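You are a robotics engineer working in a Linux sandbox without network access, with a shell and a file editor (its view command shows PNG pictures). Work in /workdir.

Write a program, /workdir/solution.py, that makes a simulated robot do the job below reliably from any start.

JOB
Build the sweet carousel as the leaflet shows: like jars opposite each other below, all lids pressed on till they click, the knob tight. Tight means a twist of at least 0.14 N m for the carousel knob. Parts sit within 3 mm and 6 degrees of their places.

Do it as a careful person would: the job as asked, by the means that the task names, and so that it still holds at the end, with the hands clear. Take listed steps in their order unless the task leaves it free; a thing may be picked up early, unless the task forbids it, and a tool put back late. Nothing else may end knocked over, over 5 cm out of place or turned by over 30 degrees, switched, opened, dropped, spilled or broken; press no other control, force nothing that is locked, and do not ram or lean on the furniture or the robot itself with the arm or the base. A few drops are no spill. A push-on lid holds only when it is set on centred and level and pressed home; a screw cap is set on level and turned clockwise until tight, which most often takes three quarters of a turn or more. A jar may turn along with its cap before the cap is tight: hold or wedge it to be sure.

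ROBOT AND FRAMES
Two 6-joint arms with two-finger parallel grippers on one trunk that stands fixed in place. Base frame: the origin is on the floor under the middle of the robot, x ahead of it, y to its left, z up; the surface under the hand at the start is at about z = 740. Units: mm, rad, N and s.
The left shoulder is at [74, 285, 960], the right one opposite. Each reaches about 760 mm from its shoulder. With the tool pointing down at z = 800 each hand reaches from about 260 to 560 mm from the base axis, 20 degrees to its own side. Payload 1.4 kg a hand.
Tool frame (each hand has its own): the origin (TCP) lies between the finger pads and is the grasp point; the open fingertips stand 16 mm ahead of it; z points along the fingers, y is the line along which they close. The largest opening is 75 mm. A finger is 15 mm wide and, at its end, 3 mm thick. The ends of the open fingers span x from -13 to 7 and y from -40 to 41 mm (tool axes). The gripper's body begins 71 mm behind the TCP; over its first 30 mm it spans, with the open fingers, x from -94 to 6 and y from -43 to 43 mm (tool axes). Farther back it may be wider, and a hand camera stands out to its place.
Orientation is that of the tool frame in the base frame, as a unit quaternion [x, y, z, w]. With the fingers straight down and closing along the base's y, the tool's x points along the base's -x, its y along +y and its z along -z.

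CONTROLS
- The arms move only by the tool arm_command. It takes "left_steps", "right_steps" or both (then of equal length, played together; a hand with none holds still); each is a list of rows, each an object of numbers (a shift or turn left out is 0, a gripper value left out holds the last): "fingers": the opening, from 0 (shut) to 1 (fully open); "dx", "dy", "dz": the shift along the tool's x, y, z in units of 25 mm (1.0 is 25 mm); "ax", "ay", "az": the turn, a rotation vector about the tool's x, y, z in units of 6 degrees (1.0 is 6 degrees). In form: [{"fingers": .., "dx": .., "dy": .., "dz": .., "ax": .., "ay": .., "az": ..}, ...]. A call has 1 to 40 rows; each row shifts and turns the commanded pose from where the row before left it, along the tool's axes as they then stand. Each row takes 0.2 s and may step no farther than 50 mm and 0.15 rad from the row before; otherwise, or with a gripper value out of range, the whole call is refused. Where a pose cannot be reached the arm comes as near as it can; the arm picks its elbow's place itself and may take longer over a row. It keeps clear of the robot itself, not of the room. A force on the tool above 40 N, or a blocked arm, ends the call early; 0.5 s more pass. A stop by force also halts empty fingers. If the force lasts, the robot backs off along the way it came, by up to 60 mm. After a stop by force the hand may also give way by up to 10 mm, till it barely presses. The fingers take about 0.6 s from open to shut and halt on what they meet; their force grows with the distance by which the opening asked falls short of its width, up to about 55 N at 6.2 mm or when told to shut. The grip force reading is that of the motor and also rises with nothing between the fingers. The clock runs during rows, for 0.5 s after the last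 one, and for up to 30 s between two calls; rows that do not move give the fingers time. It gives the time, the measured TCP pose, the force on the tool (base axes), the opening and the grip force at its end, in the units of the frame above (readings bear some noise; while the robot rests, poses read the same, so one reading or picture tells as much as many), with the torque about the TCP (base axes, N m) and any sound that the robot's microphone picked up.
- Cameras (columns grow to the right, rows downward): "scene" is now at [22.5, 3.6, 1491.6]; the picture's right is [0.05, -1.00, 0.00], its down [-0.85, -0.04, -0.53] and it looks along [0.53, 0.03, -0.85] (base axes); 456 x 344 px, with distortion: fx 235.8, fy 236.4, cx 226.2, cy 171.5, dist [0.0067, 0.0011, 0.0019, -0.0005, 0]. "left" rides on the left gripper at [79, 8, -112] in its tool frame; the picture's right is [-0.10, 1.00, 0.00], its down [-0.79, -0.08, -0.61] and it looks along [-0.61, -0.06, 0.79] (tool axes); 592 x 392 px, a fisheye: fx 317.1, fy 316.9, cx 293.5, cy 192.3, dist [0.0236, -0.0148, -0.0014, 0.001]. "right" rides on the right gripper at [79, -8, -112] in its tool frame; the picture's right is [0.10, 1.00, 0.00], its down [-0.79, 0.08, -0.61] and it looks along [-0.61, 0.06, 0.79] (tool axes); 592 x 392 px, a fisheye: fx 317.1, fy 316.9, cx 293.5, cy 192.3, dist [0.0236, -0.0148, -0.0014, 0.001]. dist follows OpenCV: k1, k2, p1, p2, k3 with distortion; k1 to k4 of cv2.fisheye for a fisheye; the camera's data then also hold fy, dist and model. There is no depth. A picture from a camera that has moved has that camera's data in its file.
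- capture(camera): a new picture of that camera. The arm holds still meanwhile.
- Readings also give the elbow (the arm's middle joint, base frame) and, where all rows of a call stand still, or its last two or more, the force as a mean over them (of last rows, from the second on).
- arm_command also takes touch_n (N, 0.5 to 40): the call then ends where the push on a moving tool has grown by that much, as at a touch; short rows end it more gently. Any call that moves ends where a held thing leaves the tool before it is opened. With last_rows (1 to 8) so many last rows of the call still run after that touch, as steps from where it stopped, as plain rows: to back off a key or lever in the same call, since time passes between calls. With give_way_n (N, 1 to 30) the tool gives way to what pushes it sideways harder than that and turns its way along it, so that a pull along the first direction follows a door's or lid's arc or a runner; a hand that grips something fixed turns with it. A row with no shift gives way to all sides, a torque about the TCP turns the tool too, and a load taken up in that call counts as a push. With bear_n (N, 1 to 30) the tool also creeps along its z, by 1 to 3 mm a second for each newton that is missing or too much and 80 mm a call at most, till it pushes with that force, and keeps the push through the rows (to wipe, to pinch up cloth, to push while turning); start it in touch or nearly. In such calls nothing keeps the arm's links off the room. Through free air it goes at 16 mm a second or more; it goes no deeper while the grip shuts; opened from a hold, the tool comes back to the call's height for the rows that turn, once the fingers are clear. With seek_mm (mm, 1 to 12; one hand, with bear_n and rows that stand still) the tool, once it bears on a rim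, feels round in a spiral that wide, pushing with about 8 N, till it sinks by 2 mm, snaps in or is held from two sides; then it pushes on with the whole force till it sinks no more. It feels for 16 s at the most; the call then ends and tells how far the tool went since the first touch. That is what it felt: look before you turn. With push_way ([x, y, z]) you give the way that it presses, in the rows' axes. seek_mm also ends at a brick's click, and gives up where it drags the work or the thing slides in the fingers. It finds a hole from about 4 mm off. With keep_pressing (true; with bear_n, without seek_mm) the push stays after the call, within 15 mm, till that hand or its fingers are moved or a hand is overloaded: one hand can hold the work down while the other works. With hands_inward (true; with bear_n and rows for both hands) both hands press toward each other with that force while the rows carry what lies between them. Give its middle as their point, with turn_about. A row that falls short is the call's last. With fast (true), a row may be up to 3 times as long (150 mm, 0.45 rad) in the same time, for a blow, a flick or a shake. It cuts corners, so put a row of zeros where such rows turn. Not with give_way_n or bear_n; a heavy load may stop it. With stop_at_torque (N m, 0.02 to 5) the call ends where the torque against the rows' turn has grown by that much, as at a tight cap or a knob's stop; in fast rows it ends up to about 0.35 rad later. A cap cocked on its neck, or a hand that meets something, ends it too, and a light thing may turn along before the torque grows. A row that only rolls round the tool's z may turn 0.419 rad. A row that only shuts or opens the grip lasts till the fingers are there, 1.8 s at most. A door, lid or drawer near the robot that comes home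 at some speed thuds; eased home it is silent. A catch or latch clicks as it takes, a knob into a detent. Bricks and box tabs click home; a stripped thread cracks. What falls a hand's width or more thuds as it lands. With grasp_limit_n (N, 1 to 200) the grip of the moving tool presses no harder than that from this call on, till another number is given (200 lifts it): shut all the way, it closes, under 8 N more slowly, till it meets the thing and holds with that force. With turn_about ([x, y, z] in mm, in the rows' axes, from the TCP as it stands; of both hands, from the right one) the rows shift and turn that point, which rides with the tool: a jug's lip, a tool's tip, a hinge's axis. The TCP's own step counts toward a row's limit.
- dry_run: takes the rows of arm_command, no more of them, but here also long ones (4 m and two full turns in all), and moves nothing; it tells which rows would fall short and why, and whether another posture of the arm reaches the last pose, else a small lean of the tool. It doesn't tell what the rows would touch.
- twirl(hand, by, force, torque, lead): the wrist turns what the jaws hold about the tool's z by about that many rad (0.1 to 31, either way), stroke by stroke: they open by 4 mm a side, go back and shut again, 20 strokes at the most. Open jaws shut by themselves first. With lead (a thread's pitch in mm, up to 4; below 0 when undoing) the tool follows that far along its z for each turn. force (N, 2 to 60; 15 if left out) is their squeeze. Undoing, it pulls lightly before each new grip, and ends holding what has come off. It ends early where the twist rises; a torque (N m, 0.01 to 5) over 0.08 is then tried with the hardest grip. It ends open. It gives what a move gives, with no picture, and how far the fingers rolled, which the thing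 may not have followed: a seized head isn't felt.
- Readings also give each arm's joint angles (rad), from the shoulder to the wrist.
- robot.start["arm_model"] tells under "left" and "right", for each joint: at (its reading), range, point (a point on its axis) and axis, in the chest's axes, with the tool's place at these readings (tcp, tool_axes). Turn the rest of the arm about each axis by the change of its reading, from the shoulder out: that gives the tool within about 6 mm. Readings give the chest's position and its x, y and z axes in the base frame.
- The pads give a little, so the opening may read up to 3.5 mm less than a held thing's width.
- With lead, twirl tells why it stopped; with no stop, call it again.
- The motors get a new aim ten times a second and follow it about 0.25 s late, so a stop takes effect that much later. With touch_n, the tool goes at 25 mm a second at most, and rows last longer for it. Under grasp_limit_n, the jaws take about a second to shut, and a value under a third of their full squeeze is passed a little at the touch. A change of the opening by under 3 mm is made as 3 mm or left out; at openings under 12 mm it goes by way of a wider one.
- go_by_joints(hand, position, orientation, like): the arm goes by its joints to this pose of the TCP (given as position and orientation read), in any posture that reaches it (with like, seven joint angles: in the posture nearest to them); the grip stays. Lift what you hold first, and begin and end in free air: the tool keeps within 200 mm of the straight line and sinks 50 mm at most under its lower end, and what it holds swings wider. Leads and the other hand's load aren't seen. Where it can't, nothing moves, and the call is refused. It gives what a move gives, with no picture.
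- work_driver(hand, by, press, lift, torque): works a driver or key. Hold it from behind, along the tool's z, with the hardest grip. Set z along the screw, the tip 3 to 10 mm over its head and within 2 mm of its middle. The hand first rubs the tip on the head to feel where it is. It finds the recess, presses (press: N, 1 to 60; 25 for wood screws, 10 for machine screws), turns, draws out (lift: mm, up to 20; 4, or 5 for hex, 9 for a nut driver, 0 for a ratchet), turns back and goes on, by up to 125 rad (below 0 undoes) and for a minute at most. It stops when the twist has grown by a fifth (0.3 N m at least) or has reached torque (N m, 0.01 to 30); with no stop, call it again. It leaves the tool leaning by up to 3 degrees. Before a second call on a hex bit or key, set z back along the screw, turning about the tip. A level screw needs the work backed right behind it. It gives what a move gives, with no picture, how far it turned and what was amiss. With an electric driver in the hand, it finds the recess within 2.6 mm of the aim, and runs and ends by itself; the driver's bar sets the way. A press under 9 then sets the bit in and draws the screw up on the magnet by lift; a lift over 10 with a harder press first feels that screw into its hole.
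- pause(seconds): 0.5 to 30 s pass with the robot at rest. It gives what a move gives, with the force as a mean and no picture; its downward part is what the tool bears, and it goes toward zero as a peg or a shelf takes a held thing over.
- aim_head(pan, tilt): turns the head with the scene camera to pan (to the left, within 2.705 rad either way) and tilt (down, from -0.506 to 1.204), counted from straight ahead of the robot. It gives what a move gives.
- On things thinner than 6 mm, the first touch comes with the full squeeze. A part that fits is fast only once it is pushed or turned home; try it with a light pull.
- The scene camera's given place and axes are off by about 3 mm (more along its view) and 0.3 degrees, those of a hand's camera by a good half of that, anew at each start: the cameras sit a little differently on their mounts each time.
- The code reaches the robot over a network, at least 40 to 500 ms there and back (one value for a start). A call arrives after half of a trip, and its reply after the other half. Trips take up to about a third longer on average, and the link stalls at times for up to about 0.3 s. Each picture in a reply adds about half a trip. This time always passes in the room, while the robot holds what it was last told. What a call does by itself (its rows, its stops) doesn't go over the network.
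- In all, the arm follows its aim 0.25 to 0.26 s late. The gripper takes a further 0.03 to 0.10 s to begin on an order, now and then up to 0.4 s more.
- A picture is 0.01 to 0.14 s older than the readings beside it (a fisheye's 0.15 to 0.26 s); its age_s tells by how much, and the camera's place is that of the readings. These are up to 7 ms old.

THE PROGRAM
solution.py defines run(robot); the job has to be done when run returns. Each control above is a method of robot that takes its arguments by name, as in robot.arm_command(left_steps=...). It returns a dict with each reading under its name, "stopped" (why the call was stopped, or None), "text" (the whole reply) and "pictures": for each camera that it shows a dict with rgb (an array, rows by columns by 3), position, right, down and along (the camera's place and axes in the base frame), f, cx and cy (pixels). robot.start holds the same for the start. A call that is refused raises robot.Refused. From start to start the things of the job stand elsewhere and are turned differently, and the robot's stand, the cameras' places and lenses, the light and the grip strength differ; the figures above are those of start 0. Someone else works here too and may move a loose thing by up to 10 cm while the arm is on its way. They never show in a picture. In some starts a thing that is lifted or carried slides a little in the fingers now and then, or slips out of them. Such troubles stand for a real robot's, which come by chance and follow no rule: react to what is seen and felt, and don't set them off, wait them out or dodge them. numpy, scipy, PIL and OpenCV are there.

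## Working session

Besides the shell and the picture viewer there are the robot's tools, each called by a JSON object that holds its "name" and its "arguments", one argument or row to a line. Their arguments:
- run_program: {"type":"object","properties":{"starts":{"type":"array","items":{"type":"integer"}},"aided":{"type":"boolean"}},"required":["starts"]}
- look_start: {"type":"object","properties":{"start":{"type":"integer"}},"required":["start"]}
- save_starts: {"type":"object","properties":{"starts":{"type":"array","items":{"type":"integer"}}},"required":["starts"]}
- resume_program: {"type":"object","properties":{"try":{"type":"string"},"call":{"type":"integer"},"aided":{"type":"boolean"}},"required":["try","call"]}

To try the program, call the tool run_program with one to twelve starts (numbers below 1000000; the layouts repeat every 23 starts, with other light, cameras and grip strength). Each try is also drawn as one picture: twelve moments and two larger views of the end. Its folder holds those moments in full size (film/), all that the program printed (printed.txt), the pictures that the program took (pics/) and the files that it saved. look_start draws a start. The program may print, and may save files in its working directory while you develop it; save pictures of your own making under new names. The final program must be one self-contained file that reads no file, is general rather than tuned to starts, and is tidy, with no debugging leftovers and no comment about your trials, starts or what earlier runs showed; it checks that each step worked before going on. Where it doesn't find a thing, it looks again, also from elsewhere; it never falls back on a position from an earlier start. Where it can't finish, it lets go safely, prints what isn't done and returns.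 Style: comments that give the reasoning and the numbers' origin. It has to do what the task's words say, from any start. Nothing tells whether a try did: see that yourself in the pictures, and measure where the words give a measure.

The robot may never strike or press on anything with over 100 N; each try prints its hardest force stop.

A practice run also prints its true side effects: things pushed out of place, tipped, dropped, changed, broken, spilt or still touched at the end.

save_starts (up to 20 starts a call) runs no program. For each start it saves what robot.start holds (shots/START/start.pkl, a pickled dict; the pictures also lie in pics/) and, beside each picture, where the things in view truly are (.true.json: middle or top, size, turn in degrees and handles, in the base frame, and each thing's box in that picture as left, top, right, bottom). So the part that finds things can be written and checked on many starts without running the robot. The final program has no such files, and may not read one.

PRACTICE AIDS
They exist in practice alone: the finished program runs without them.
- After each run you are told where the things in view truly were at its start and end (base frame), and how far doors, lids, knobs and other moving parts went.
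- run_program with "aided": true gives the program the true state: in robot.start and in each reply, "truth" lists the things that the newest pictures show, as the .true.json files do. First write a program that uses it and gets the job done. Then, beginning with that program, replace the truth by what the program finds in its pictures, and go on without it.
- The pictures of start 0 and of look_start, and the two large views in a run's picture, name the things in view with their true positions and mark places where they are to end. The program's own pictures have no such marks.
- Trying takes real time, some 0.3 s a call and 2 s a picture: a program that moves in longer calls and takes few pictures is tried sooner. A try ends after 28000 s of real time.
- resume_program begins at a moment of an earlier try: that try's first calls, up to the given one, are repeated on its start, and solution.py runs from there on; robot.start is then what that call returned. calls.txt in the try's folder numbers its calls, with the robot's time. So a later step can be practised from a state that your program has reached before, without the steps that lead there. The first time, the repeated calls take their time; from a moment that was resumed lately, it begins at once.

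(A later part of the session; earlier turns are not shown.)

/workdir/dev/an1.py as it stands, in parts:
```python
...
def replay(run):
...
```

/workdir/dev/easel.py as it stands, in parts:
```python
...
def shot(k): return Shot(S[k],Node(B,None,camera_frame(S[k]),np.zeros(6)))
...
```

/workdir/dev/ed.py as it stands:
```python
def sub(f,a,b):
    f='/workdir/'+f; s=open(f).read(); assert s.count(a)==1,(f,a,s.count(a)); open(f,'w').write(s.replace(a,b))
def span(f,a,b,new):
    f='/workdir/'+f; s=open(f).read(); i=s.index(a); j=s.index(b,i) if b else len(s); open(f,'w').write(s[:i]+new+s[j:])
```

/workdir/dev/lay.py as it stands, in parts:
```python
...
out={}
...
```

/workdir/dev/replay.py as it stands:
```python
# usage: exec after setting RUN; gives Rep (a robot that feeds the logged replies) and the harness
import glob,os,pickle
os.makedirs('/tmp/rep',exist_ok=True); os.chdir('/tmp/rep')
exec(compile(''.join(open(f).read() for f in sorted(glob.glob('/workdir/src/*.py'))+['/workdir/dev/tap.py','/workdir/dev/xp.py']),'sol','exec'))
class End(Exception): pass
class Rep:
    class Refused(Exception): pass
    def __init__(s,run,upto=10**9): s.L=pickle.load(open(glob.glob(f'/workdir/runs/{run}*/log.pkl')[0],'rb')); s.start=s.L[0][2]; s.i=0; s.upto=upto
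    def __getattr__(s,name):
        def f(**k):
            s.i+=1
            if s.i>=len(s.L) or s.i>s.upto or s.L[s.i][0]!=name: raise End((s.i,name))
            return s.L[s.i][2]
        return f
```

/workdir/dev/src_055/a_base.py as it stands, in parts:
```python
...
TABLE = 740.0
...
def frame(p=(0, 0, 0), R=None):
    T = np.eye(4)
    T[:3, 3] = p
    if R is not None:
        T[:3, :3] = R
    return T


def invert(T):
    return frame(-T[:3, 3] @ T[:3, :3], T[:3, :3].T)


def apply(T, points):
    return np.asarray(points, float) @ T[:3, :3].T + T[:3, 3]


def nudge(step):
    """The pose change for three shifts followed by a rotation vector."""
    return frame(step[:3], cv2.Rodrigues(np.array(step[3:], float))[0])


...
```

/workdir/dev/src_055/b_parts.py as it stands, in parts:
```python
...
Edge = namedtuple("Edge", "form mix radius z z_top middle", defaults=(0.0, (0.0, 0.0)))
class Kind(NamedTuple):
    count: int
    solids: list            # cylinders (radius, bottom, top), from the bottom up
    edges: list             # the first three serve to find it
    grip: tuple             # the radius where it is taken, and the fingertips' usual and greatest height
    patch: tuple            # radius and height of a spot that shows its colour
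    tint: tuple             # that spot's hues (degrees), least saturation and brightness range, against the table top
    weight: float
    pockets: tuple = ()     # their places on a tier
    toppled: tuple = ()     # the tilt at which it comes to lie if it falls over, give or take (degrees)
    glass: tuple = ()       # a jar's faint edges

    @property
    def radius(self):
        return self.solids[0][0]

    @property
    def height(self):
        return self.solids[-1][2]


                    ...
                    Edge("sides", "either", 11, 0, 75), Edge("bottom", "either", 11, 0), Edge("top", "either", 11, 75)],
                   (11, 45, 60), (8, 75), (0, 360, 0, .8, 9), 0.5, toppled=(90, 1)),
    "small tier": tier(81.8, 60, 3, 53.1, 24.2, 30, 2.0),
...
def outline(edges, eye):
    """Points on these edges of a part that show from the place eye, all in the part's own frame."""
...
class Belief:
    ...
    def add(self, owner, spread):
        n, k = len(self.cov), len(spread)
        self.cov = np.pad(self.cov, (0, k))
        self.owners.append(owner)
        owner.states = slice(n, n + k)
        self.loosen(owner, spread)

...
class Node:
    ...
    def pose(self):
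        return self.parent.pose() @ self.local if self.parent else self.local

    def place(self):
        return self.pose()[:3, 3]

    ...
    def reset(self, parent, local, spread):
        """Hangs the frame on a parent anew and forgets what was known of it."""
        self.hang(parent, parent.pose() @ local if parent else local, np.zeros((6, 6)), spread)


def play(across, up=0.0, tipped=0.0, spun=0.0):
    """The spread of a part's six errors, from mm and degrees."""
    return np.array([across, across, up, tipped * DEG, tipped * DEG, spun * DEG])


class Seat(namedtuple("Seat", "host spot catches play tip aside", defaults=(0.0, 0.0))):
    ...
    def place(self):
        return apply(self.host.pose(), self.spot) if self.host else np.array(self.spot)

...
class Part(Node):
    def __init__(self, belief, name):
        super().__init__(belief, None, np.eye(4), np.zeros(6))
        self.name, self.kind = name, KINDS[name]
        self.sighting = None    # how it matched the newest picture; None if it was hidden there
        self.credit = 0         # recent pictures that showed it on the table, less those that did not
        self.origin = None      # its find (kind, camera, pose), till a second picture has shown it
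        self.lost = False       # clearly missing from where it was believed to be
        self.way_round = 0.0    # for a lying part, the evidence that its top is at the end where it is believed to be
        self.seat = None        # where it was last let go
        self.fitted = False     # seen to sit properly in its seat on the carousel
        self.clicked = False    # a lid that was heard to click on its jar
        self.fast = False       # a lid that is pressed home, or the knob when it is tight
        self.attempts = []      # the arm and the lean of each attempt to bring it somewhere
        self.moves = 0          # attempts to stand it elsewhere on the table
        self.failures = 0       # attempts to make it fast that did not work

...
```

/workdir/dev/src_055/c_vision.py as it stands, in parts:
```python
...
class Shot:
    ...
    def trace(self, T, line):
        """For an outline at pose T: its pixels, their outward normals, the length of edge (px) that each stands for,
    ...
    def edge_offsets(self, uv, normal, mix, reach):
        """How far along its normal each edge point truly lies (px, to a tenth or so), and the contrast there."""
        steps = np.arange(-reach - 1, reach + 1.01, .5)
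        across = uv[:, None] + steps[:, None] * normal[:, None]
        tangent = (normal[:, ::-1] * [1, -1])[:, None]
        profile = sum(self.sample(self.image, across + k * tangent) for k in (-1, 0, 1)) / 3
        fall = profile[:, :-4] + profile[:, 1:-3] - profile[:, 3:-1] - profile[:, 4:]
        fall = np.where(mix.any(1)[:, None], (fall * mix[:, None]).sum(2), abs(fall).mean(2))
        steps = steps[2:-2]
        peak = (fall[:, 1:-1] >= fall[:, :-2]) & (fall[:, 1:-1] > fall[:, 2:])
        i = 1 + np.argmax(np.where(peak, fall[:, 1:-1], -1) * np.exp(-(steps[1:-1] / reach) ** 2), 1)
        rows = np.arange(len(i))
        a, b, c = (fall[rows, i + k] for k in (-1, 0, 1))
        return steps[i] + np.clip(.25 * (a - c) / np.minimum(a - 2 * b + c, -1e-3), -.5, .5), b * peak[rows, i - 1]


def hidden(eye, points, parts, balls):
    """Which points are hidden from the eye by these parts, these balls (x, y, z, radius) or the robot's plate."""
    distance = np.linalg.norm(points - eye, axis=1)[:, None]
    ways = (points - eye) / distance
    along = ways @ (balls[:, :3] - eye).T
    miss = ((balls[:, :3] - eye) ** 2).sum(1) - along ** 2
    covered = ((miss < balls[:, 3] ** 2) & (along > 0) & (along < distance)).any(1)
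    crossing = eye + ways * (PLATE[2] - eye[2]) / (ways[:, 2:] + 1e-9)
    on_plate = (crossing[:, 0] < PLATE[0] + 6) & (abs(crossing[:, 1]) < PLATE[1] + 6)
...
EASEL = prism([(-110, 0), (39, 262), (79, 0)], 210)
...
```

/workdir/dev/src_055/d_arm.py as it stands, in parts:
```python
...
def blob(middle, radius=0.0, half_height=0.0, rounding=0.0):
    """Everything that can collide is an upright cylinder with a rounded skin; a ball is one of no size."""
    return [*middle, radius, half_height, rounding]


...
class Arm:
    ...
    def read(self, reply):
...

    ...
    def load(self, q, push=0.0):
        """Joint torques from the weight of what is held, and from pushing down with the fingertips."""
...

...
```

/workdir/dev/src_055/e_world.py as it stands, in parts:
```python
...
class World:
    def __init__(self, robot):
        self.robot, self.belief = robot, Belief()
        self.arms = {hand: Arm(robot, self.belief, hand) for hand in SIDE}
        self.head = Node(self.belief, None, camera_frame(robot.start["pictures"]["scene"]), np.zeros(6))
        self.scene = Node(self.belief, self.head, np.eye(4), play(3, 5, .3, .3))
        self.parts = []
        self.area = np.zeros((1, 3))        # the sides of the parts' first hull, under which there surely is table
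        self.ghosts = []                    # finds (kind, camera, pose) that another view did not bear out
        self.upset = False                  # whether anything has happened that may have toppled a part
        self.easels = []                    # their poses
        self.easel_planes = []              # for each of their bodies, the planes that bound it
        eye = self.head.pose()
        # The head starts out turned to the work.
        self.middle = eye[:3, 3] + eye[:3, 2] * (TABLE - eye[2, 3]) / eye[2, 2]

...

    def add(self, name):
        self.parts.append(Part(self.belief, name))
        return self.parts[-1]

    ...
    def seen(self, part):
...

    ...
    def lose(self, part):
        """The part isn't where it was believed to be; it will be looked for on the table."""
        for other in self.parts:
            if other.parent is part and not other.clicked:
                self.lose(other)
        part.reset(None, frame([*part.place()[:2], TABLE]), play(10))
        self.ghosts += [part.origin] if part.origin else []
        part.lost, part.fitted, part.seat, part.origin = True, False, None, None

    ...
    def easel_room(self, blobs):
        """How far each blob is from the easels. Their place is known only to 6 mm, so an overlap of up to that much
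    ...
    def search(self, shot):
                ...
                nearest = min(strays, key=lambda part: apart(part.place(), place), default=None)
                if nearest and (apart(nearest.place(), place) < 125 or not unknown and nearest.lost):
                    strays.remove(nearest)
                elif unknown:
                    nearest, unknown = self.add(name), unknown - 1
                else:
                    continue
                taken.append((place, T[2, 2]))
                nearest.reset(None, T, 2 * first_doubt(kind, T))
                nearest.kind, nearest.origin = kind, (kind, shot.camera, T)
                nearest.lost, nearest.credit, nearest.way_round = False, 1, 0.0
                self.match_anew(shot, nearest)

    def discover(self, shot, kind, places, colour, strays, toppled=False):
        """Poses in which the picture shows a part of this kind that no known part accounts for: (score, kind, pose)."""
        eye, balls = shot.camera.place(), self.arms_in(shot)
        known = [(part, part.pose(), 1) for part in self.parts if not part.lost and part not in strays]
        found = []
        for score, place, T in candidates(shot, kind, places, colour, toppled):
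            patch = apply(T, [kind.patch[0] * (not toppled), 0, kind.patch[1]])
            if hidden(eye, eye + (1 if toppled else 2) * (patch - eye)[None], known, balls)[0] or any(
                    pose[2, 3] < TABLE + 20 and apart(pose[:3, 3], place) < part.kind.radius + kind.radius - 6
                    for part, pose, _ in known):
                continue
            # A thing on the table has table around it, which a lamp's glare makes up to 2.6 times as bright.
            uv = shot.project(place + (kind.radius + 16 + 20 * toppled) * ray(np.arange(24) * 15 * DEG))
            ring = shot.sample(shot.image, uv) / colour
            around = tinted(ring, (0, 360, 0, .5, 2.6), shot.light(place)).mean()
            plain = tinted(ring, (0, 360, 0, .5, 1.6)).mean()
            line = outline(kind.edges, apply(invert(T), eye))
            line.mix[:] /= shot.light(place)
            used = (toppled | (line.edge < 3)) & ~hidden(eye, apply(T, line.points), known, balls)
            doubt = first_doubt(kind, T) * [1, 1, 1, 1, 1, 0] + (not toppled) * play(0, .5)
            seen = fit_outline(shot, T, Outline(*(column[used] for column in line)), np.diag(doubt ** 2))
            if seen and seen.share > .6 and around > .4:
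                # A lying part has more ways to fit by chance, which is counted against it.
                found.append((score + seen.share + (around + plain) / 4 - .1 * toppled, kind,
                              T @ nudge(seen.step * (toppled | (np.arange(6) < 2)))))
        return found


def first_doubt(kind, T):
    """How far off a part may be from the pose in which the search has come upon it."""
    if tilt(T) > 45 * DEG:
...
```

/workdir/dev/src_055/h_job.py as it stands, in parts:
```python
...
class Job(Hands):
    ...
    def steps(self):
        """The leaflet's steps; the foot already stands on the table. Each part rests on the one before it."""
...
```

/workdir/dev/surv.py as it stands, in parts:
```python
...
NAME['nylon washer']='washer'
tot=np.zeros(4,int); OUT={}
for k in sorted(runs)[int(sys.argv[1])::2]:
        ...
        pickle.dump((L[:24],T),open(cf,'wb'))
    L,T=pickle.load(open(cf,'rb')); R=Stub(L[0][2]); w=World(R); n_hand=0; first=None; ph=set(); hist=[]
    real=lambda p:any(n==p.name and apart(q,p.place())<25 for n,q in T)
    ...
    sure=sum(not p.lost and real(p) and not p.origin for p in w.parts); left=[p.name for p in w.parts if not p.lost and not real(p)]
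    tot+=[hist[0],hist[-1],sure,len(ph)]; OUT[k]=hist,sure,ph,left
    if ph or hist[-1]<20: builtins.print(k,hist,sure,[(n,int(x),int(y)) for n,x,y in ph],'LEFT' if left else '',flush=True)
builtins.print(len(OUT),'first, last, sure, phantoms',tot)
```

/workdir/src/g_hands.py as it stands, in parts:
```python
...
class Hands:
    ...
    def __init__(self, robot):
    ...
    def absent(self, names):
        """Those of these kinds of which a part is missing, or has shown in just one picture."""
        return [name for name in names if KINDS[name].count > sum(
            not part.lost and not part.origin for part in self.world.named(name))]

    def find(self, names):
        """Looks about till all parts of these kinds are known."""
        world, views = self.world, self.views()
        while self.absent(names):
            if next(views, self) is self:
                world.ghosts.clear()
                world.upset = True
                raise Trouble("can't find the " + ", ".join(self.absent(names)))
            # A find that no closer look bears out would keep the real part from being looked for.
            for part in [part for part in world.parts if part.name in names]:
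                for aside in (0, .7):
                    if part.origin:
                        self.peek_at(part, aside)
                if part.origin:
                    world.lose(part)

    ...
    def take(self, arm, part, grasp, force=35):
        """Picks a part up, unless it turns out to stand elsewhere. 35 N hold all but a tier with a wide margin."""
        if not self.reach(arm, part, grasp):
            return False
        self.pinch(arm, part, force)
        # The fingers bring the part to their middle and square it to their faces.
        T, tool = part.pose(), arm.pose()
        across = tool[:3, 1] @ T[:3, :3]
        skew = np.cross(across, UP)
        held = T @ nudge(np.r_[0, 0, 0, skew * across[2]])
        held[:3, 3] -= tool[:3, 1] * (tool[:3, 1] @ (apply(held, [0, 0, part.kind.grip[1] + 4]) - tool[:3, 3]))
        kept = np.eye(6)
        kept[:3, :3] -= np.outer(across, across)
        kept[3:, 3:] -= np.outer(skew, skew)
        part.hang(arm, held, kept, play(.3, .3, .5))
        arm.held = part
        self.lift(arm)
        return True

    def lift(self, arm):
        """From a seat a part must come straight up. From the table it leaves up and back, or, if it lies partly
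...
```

View /workdir/v/a.png

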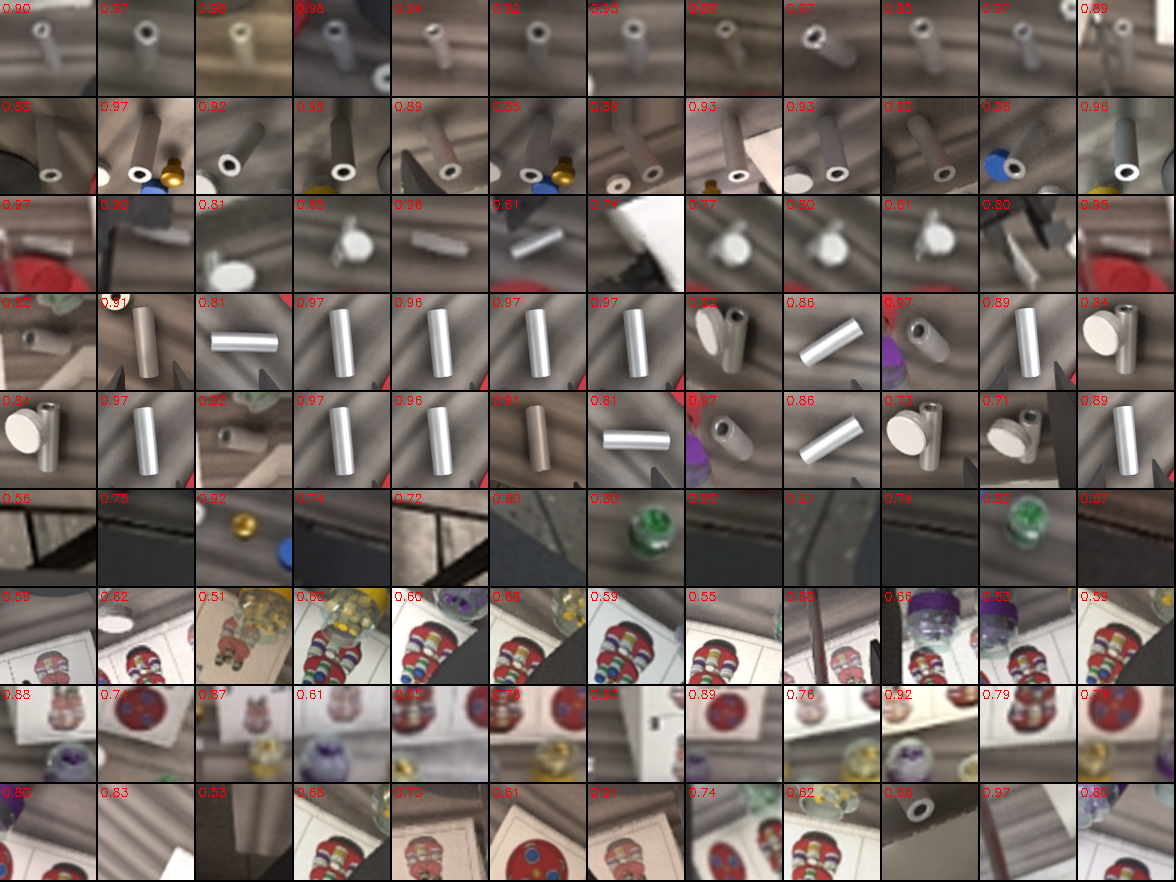

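```bash
cd /workdir && pgrep -f dev/slv.py; cat > dev/slv6.py <<'EOF'
exec(open('/workdir/dev/replay.py').read())
np.set_printoptions(precision=2)
P=builtins.print
R=[]
for i in (0,1): R+=pickle.load(open(f'/workdir/v/slv_{i}.pkl','rb'))[0]
Ly=[r for r in pickle.load(open('/workdir/v/slv_lying.pkl','rb'))]
def room(r):
    E=pickle.load(open('/workdir/v/se_%03d.pkl'%r['k'],'rb')); p=np.r_[r['place'][:2],TABLE+5]
    return min((ConvexHull(apply(T,EASEL)).equations@np.r_[p,1]).max() for T in E)
G={'real standing scene':[r for r in R if r['real'] and r['cam']=='scene'],'real standing hand':[r for r in R if r['real'] and r['cam']!='scene'],
'ph standing scene':[r for r in R if not r['onreal'] and not r['toppled'] and r['cam']=='scene'],'ph standing hand':[r for r in R if not r['onreal'] and not r['toppled'] and r['cam']!='scene'],
'real lying scene':[r for r in Ly if r['cam']=='scene'],'real lying hand':[r for r in Ly if r['cam']!='scene'],
'ph lying scene':[r for r in R if not r['onreal'] and r['toppled'] and r['cam']=='scene'],'ph lying hand':[r for r in R if not r['onreal'] and r['toppled'] and r['cam']!='scene']}
q=[0,5,25,50,75,95,100]
for g,x in G.items():
    P(g,len(x))
    P('   score',np.percentile([r['score'] for r in x],q),' share',np.percentile([r['share'] for r in x],q))
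    P('   ext',np.nanpercentile([np.nanmean(r['ext']) for r in x],q),' minper',np.percentile([np.nanmin(r['per']) for r in x],q))
    if 'real lying' not in g: P('   room',np.percentile([room(r) for r in x],q).round(), 'under 20: %d'%sum(room(r)<20 for r in x))
P([(r['k'][-3:],r['n'],r['cam'][0],round(r['score'],2)) for r in Ly])
P('left',[(r['k'],r['n'],r['cam'][0],round(r['score'],2),round(np.nanmean(r['ext']),2),int(room(r))) for r in G['ph lying scene']+G['ph lying hand'] if room(r)>20])
EOF
python dev/slv6.py 2>&1 | sed 's/np.float64//g'
```

```text
18026
18028
real standing scene 79
   score [1.79 1.9  2.06 2.23 2.35 2.42 2.46]  share [0.84 0.9  0.93 0.95 0.97 0.99 1.  ]
   ext [0.19 0.44 0.56 0.69 0.84 0.94 1.  ]  minper [0.   0.17 0.5  0.67 0.77 0.9  1.  ]
   room [ 43.  88. 114. 235. 303. 337. 343.] under 20: 0
real standing hand 151
   score [1.39 1.66 1.97 2.28 2.39 2.45 2.48]  share [0.58 0.71 0.86 0.91 0.95 0.97 1.  ]
   ext [0.   0.   0.06 0.19 0.25 0.5  0.75]  minper [0.   0.13 0.38 0.62 0.73 0.88 1.  ]
   room [ 27.  46. 103. 146. 260. 316. 337.] under 20: 0
ph standing scene 62
   score [1.33 1.4  1.51 1.6  1.66 1.81 1.93]  share [0.54 0.56 0.61 0.67 0.74 0.83 0.92]
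   ext [0.12 0.19 0.44 0.56 0.62 0.87 0.94]  minper [0.   0.   0.04 0.33 0.44 0.65 0.81]
   room [256. 277. 365. 394. 425. 578. 653.] under 20: 0
ph standing hand 23
   score [1.25 1.27 1.36 1.43 1.51 1.7  1.77]  share [0.51 0.51 0.58 0.62 0.66 0.7  0.72]
   ext [0.19 0.25 0.38 0.5  0.5  0.68 0.81]  minper [0.   0.   0.19 0.33 0.41 0.58 0.6 ]
   room [ 1.  3. 16. 46. 48. 60. 63.] under 20: 7
real lying scene 12
   score [1.36 1.39 1.49 1.67 1.74 1.91 1.98]  share [0.61 0.61 0.72 0.8  0.91 0.96 0.97]
   ext [0.44 0.51 0.61 0.75 0.94 0.97 1.  ]  minper [0.38 0.43 0.5  0.56 0.74 0.75 0.75]
real lying hand 17
   score [1.19 1.22 1.57 1.67 1.71 1.85 1.85]  share [0.65 0.7  0.81 0.89 0.96 0.97 0.97]
   ext [0.   0.   0.06 0.12 0.19 0.72 0.88]  minper [0.   0.   0.25 0.62 0.75 0.87 0.94]
ph lying scene 65
   score [1.34 1.36 1.43 1.53 1.62 1.72 1.85]  share [0.52 0.62 0.68 0.76 0.81 0.94 1.  ]
   ext [0.38 0.5  0.62 0.75 0.88 1.   1.  ]  minper [0.   0.25 0.38 0.5  0.62 0.84 1.  ]
   room [ -5.  -5.  -1.   4.  21. 356. 412.] under 20: 48
ph lying hand 71
   score [1.06 1.15 1.26 1.33 1.39 1.58 1.68]  share [0.34 0.56 0.62 0.68 0.75 0.86 0.97]
   ext [0.19 0.28 0.44 0.62 0.75 0.91 0.94]  minper [0.   0.   0.12 0.25 0.5  0.72 0.83]
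   room [ -5.  -1.   0.   5.  40. 251. 380.] under 20: 43
[('t11', 141, 's', (1.68)), ('t11', 148, 'l', (1.62)), ('t11', 155, 's', (1.43)), ('t11', 161, 'l', (1.66)), ('t45', 145, 's', (1.65)), ('t45', 147, 'l', (1.67)), ('t45', 149, 'l', (1.69)), ('t45', 151, 'l', (1.84)), ('t45', 153, 'l', (1.84)), ('t45', 155, 'l', (1.85)), ('t45', 157, 'l', (1.84)), ('t45', 165, 'l', (1.57)), ('t72', 131, 's', (1.86)), ('t72', 133, 's', (1.82)), ('t72', 140, 'r', (1.68)), ('130', 210, 's', (1.51)), ('130', 217, 'l', (1.22)), ('130', 229, 'l', (1.65)), ('130', 242, 'r', (1.19)), ('130', 249, 's', (1.67)), ('130', 256, 's', (1.36)), ('130', 304, 'l', (1.41)), ('130', 340, 'l', (1.71)), ('130', 374, 's', (1.69)), ('130', 394, 'l', (1.42)), ('130', 421, 's', (1.41)), ('139', 282, 's', (1.71)), ('139', 291, 's', (1.98)), ('139', 298, 'r', (1.71))]
left [(14, 3, 's', (1.59), (0.56), 403), (14, 3, 's', (1.63), (0.75), 142), (49, 3, 's', (1.57), (0.44), 411), (49, 3, 's', (1.66), (1.0), 29), (49, 3, 's', (1.62), (0.69), 41), (49, 3, 's', (1.37), (0.62), 21), (70, 3, 's', (1.67), (0.75), 93), (70, 3, 's', (1.85), (0.81), 33), (84, 3, 's', (1.53), (0.75), 66), (98, 3, 's', (1.55), (0.44), 408), (119, 3, 's', (1.71), (1.0), 20), (21, 3, 's', (1.44), (0.88), 164), (28, 3, 's', (1.47), (0.56), 406), (63, 3, 's', (1.53), (1.0), 20), (91, 3, 's', (1.77), (0.5), 22), (105, 3, 's', (1.65), (0.75), 113), (112, 3, 's', (1.72), (0.88), 26), (14, 12, 'r', (1.37), (0.69), 35), (49, 6, 'l', (1.32), (0.94), 93), (70, 13, 'r', (1.59), (0.69), 39), (70, 13, 'r', (1.68), (0.69), 38), (98, 6, 'l', (1.41), (0.38), 135), (119, 8, 'l', (1.38), (0.75), 24), (119, 11, 'r', (1.22), (0.75), 33), (21, 7, 'l', (1.58), (0.62), 56), (21, 7, 'l', (1.59), (0.5), 42), (28, 12, 'r', (1.41), (0.5), 33), (28, 12, 'r', (1.29), (0.75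), 42), (63, 6, 'l', (1.57), (0.88), 209), (63, 8, 'l', (1.39), (0.62), 40), (63, 8, 'l', (1.58), (0.94), 208), (63, 11, 'r', (1.39), (0.25), 49), (63, 11, 'r', (1.5), (0.75), 38), (63, 11, 'r', (1.54), (0.75), 37), (77, 6, 'l', (1.46), (0.69), 162), (77, 6, 'l', (1.26), (0.31), 214), (77, 11, 'r', (1.24), (0.88), 31), (77, 11, 'r', (1.24), (0.88), 32), (77, 13, 'r', (1.27), (0.56), 41), (91, 8, 'l', (1.39), (0.25), 254), (91, 8, 'l', (1.3), (0.19), 268), (112, 6, 'l', (1.39), (0.69), 247), (126, 8, 'l', (1.38), (0.94), 378), (126, 8, 'l', (1.34), (0.75), 379), (126, 14, 'r', (1.67), (0.62), 57)]
```

```bash
cd /workdir && pgrep -f dev/slv.py; tail -qn1 v/slv0.txt v/slv1.txt; cat >> dev/slv6.py <<'EOF'
P('-----')
for k,c in ((0,0),(.5,0),(1,0),(1,.25),(.5,.2)):
    P('k',k,c)
    for g,x in G.items():
        if 'hand' in g: P('  ',g,np.nanpercentile([r['share']-k*max(np.nanmean(r['ext'])-c,0) for r in x],[0,5,10,25,50,75,90,95,100]))
P([(r['k'][-3:],r['n'],round(r['share'],2),round(np.nanmean(r['ext']),2),int(r['dist'])) for r in G['real lying hand']])
P([(r['k'],r['n'],round(r['share'],2),round(np.nanmean(r['ext']),2),int(r['dist'])) for r in G['real standing hand'] if r['share']-max(np.nanmean(r['ext'])-.25,0)<.72])
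EOF
python dev/slv6.py 2>&1 | sed 's/np.float64//g' | sed -n '/-----/,$p'
```

```text
18026
18028
133 221 4091
134 255 4109
-----
k 0 0
   real standing hand [0.58 0.71 0.76 0.86 0.91 0.95 0.96 0.97 1.  ]
   ph standing hand [0.51 0.51 0.53 0.58 0.62 0.66 0.68 0.7  0.72]
   real lying hand [0.65 0.7  0.72 0.81 0.89 0.96 0.97 0.97 0.97]
   ph lying hand [0.34 0.57 0.59 0.62 0.69 0.78 0.83 0.86 0.97]
k 0.5 0
   real standing hand [0.31 0.61 0.65 0.72 0.82 0.87 0.92 0.94 0.97]
   ph standing hand [0.25 0.27 0.32 0.36 0.39 0.43 0.45 0.46 0.47]
   real lying hand [0.3  0.49 0.64 0.73 0.78 0.87 0.91 0.91 0.94]
   ph lying hand [-0.07  0.18  0.22  0.31  0.42  0.48  0.53  0.55  0.72]
k 1 0
   real standing hand [-0.06  0.38  0.5   0.57  0.72  0.83  0.89  0.93  0.97]
   ph standing hand [-0.1  -0.08  0.02  0.1   0.18  0.21  0.29  0.32  0.36]
   real lying hand [-0.04  0.07  0.4   0.66  0.75  0.84  0.84  0.86  0.91]
   ph lying hand [-0.48 -0.29 -0.16 -0.07  0.11  0.27  0.34  0.35  0.5 ]
k 1 0.25
   real standing hand [0.19 0.61 0.7  0.78 0.88 0.94 0.96 0.97 1.  ]
   ph standing hand [0.15 0.17 0.27 0.35 0.43 0.46 0.54 0.55 0.58]
   real lying hand [0.21 0.32 0.57 0.8  0.86 0.91 0.97 0.97 0.97]
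   ph lying hand [-0.23 -0.04  0.09  0.18  0.36  0.52  0.59  0.6   0.75]
k 0.5 0.2
   real standing hand [0.41 0.65 0.73 0.81 0.88 0.93 0.95 0.96 1.  ]
   ph standing hand [0.35 0.37 0.42 0.46 0.49 0.53 0.55 0.55 0.57]
   real lying hand [0.4  0.59 0.68 0.8  0.86 0.91 0.97 0.97 0.97]
   ph lying hand [0.03 0.28 0.32 0.41 0.52 0.58 0.63 0.65 0.82]
[('t11', 148, (0.91), (0.06), 237), ('t11', 161, (0.91), (0.25), 185), ('t45', 147, (0.86), (0.06), 250), ('t45', 149, (0.81), (0.06), 257), ('t45', 151, (0.97), (0.06), 229), ('t45', 153, (0.97), (0.12), 229), ('t45', 155, (0.97), (0.12), 229), ('t45', 157, (0.96), (0.19), 229), ('t45', 165, (0.89), (0.12), 180), ('t72', 140, (0.92), (0.31), 539), ('130', 217, (0.73), (0.0), 274), ('130', 229, (0.83), (0.12), 508), ('130', 242, (0.65), (0.69), 729), ('130', 304, (0.71), (0.0), 400), ('130', 340, (0.8), (0.19), 510), ('130', 394, (0.84), (0.0), 330), ('139', 298, (0.97), (0.88), 646)]
[(20, 7, (0.75), (0.44), 375), (43, 7, (0.63), (0.25), 403), (51, 8, (0.73), (0.44), 453), (62, 8, (0.96), (0.5), 286), (98, 6, (0.8), (0.38), 350), (102, 6, (0.96), (0.62), 339), (5, 7, (0.83), (0.62), 476), (5, 12, (0.65), (0.25), 372), (17, 7, (0.69), (0.75), 511), (28, 12, (0.66), (0.0), 374), (73, 8, (0.7), (0.12), 365), (79, 6, (0.91), (0.5), 339), (87, 8, (0.58), (0.0), 352), (89, 8, (0.82), (0.5), 386), (97, 13, (0.62), (0.0), 365), (99, 11, (0.95), (0.62), 487), (108, 13, (0.87), (0.5), 361), (120, 13, (0.69), (0.06), 367), (134, 13, (0.72), (0.06), 478)]
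```

```bash
cd /workdir && pkill -f dev/slv.py; grep -n "def blob" -A8 src/*.py; grep -n "origin\|\.add(" src/*.py | grep -v "^src/b_parts.py.*own frame"; cat dev/ed.py
```

```text
src/d_arm.py:18:def blob(middle, radius=0.0, half_height=0.0, rounding=0.0):
src/d_arm.py-19-    """Everything that can collide is an upright cylinder with a rounded skin; a ball is one of no size."""
src/d_arm.py-20-    return [*middle, radius, half_height, rounding]
src/d_arm.py-21-
src/d_arm.py-22-
src/d_arm.py-23-def gaps(a, b):
src/d_arm.py-24-    """The distance between each of the blobs a and each of the blobs b; below zero where they overlap."""
src/d_arm.py-25-    a, b = a[:, None], b[None]
src/d_arm.py-26-    across = apart(a, b) - a[..., 3] - b[..., 3]
--
src/f_plan.py:120:    def blobs_at(self, T, opening):
src/f_plan.py-121-        """The fingers, and the rest of the hand and forearm. The upper arm starts on the robot, so it is left out."""
src/f_plan.py-122-        fingers, rest = self.arm.balls(T, opening)
src/f_plan.py-123-        return as_blobs(fingers), as_blobs(rest[:-4])
src/f_plan.py-124-
src/f_plan.py-125-    def room(self, T, opening, gone=(), touched=(), cargo=None):
src/f_plan.py-126-        """The least gap of the arm with its tool at T. Parts that are gone do not count; those that are touched
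src/f_plan.py-127-        count for the arm but not for its fingers. cargo is a held part with its pose in the tool."""
src/f_plan.py-128-        fingers, rest = self.blobs_at(T, opening)
src/a_base.py:66:    """Takes a small motion in the axes of T to the same motion about the base origin."""
src/a_base.py:164:    """How each joint moves the tool, as a motion about the base origin."""
src/b_parts.py:189:        belief.add(self, spread)
src/b_parts.py:198:        """How each error moves this frame, as a motion about the base origin."""
src/b_parts.py:247:        self.origin = None      # its find (kind, camera, pose), till a second picture has shown it
src/d_arm.py:104:        belief.add(self, ARM_SPREADS)
src/e_world.py:81:        self.ghosts += [part.origin] if part.origin else []
src/e_world.py:82:        part.lost, part.fitted, part.seat, part.origin = True, False, None, None
src/e_world.py:149:            part.origin = part.origin if part.credit < 2 else None
src/e_world.py:321:                    nearest, unknown = self.add(name), unknown - 1
src/e_world.py:326:                nearest.kind, nearest.origin = kind, (kind, shot.camera, T)
src/g_hands.py:104:            not part.lost and not part.origin for part in self.world.named(name))]
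src/g_hands.py:117:                    if part.origin:
src/g_hands.py:119:                if part.origin:
src/h_job.py:79:            if part.fallen() and part.origin:
src/h_job.py:213:            hopeless.add((arm, lean, tip))
def sub(f,a,b):
    f='/workdir/'+f; s=open(f).read(); assert s.count(a)==1,(f,a,s.count(a)); open(f,'w').write(s.replace(a,b))
def span(f,a,b,new):
    f='/workdir/'+f; s=open(f).read(); i=s.index(a); j=s.index(b,i) if b else len(s); open(f,'w').write(s[:i]+new+s[j:])
```

```bash
cd /workdir && cat > /tmp/e1.py <<'EOF'
from ed import *
B,V,W,H='src/b_parts.py','src/c_vision.py','src/e_world.py','src/g_hands.py'
sub(B,'''    glass: tuple = ()       # a jar's faint edges
''','''    glass: tuple = ()       # a jar's faint edges
    beyond: tuple = ()      # a plain tube's sides, drawn on past its ends, where no edge should be
''')
sub(B,'''(11, 45, 60), (8, 75), (0, 360, 0, .8, 9), 0.5, toppled=(90, 1)),''','''(11, 45, 60), (8, 75), (0, 360, 0, .8, 9), 0.5, toppled=(90, 1),
                   beyond=[Edge("sides", "either", 11, -30, -8), Edge("sides", "either", 11, 83, 105)]),''')
sub(B,'''    def __init__(self, belief, name):
        super().__init__(belief, None, np.eye(4), np.zeros(6))
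''','''    def __init__(self, belief, name, place):
        super().__init__(belief, None, frame(place), np.zeros(6))
''')
sub(B,'''        self.origin = None      # its find (kind, camera, pose), till a second picture has shown it
''','''        self.origin = None      # its find (kind, camera, pose), till a second picture has borne that out
        self.anchor = None      # where it was last known to be before that find
''')
sub(V,'''        return steps[i] + np.clip(.25 * (a - c) / np.minimum(a - 2 * b + c, -1e-3), -.5, .5), b * peak[rows, i - 1]
''','''        return steps[i] + np.clip(.25 * (a - c) / np.minimum(a - 2 * b + c, -1e-3), -.5, .5), b * peak[rows, i - 1]

    def mimicry(self, kind, T):
        """What to take off the share of an outline that was found. Any straight edge can mimic a plain tube, but
        runs on past its ends. The head's camera is too coarse to tell that from the table's grain."""
        line = kind.beyond and self.fisheye and outline(kind.beyond, apply(invert(T), self.camera.place()))
        if not line or not len(line.points):
            return 0
        offset, contrast = self.edge_offsets(*self.trace(T, line)[:2], line.mix, 2)
        return np.mean((abs(offset) < 1.5) & (contrast > 10)) / 2
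''')
sub(W,'''        self.upset = False ''','''        self.proof = .65                    # the share of a find's outline that a hand's camera must see to bear it out
        self.upset = False ''')
sub(W,'''    def add(self, name):
        self.parts.append(Part(self.belief, name))
''','''    def add(self, name, place):
        self.parts.append(Part(self.belief, name, place))
''')
sub(W,'''        part.reset(None, frame([*part.place()[:2], TABLE]), play(10))
''','''        part.reset(None, frame([*(part.anchor if part.origin else part.place())[:2], TABLE]), play(10))
''')
sub(W,'''            part.origin = part.origin if part.credit < 2 else None
''','''            if part.origin and self.seen(part) and camera != "scene":
                proven = part.sighting.share - shot.mimicry(part.kind, part.pose()) > self.proof
                part.origin = None if proven else part.origin
''')
sub(W,'''self.add(name), unknown - 1''','''self.add(name, place), unknown - 1''')
sub(W,'''                nearest.reset(None, T, 2 * first_doubt(kind, T))
''','''                nearest.anchor = nearest.anchor if nearest.origin else nearest.place()
                nearest.reset(None, T, 2 * first_doubt(kind, T))
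''')
span(W,'''            if seen and seen.share > .6 and around > .4:''','''        return found
''','''            if not seen or seen.share <= .6 or around <= .4:
                continue
            T = T @ nudge(seen.step * (toppled | (np.arange(6) < 2)))
            share = seen.share - shot.mimicry(kind, T)
            # A lying part has more ways to fit by chance, most of all along an easel's edge.
            chance = toppled * (.1 + .3 * (self.easel_room(np.array([blob(place)]))[0] < 45))
            if share > .5:
                found.append((score + share + (around + plain) / 4 - chance, kind, T))
''')
sub(H,'''                world.ghosts.clear()
                world.upset = True
''','''                # The next search is less choosy.
                world.ghosts.clear()
                world.upset, world.proof = True, .5
''')
sub(H,'''or has shown in just one picture."""''','''or has been found but not yet borne out."""''')
sub(H,'''        arm.held = part
        self.lift(arm)''','''        arm.held, part.origin = part, None
        self.lift(arm)''')
EOF
PYTHONPATH=dev python /tmp/e1.py && awk 'length>120' src/*.py; ./build.sh t8; export OMP_NUM_THREADS=1; sed -i "s/    L,T=pickle.load(open(cf,'rb')); R=Stub/    L,T=pickle.load(open(cf,'rb')); T=[t for t in T if k!=130 or t[0]!='sleeve' or t[1][1]>0]; R=Stub/; s/    tot+=\[hist\[0\]/    UNS.update(p.name for p in w.parts if not p.lost and real(p) and p.origin); left=[p.name+'?'*bool(p.origin) for p in w.parts if not p.lost and not real(p)]\n    tot+=[hist[0]/; s/^tot=np.zeros/import collections; UNS=collections.Counter(); tot=np.zeros/; s/'LEFT' if left else ''/left/; s/phantoms',tot)/phantoms',tot,UNS)/" dev/surv.py; (python dev/surv.py 0 > v/s0.txt 2>&1 &); timeout 570 python dev/surv.py 1 > v/s1.txt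 2>&1; cat v/s0.txt v/s1.txt
```

```text
2731 solution.py
8 [18, 19, 19, 19, 19] 19 [] []
12 [18, 18, 19, 19, 19] 18 [] []
45 [18, 19, 19, 20, 20] 18 [('mint jar', 630, -330)] []
47 [19, 19, 20, 19, 19] 18 [('washer', 420, -150)] ['washer?']
49 [19, 19, 20, 20, 20] 20 [('mint jar', 570, -60)] []
53 [18, 19, 19, 19, 19] 19 [('mint jar', 600, 330)] ['mint jar?']
66 [16, 16, 18, 18, 19] 18 [('sleeve', 180, -240)] ['sleeve?']
72 [18, 18, 19, 19, 19] 19 [] []
80 [16, 17, 17, 18, 18] 18 [('mint jar', 600, 360), ('sleeve', 180, 0)] ['sleeve?']
86 [17, 18, 19, 19, 19] 19 [('sleeve', 210, -180), ('mint jar', 540, 0)] []
90 [18, 19, 19, 20, 20] 20 [('mint jar', 600, -210)] []
113 [19, 19, 19, 20, 20] 19 [('mint jar', 600, -210)] []
119 [17, 18, 19, 19, 19] 18 [('mint jar', 450, -480)] ['mint jar?']
123 [16, 17, 19, 19, 19] 18 [('sleeve', 180, 270)] []
125 [16, 16, 19, 20, 20] 19 [('mint jar', 600, -420)] []
127 [18, 18, 19, 19, 19] 19 [] []
129 [13, 15, 18, 19, 20] 18 [('white lid', 210, -270), ('washer', 330, -510), ('washer', 360, -270), ('sleeve', 390, -270)] []
131 [19, 19, 19, 19, 19] 19 [('mint jar', 750, 180)] ['mint jar?']
19 [19, 20, 20, 20, 20] 20 [('mint jar', 540, -120)] []
37 [18, 18, 19, 19, 19] 18 [('sleeve', 210, -300)] []
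46 [19, 19, 19, 20, 20] 19 [('white lid', 390, -510), ('white lid', 210, -270)] []
48 [18, 18, 18, 19, 19] 19 [('mint jar', 450, -270)] []
58 [18, 18, 19, 19, 19] 19 [] []
67 [19, 19, 19, 20, 20] 18 [('mint jar', 600, -210)] []
83 [18, 18, 20, 20, 20] 19 [('sleeve', 210, -300)] []
91 [18, 19, 19, 19, 19] 19 [('mint jar', 630, -330)] ['mint jar?']
99 [18, 19, 19, 19, 19] 19 [('knob', 240, 30)] ['knob']
116 [16, 17, 19, 19, 19] 18 [('washer', 360, 540), ('washer', 390, 540), ('white lid', 300, -120)] ['washer?']
118 [18, 18, 19, 19, 19] 19 [] []
136 [18, 19, 20, 20, 20] 20 [('mint jar', 600, -210)] []
140 [17, 17, 18, 19, 19] 19 [] []
58 first, last, sure, phantoms [1069 1152 1120   13] Counter({'sleeve': 12, 'white lid': 5, 'knob': 4, 'lemon jar': 3, 'large tier': 3, 'mint jar': 3, 'grape jar': 1, 'blue lid': 1})
```

```bash
cd /workdir && tail -n1 v/s0.txt; cp -r src dev/src_057
```

```text
58 first, last, sure, phantoms [1061 1147 1118   19] Counter({'sleeve': 9, 'mint jar': 5, 'white lid': 4, 'blue lid': 3, 'knob': 3, 'lemon jar': 3, 'large tier': 1, 'washer': 1})
```

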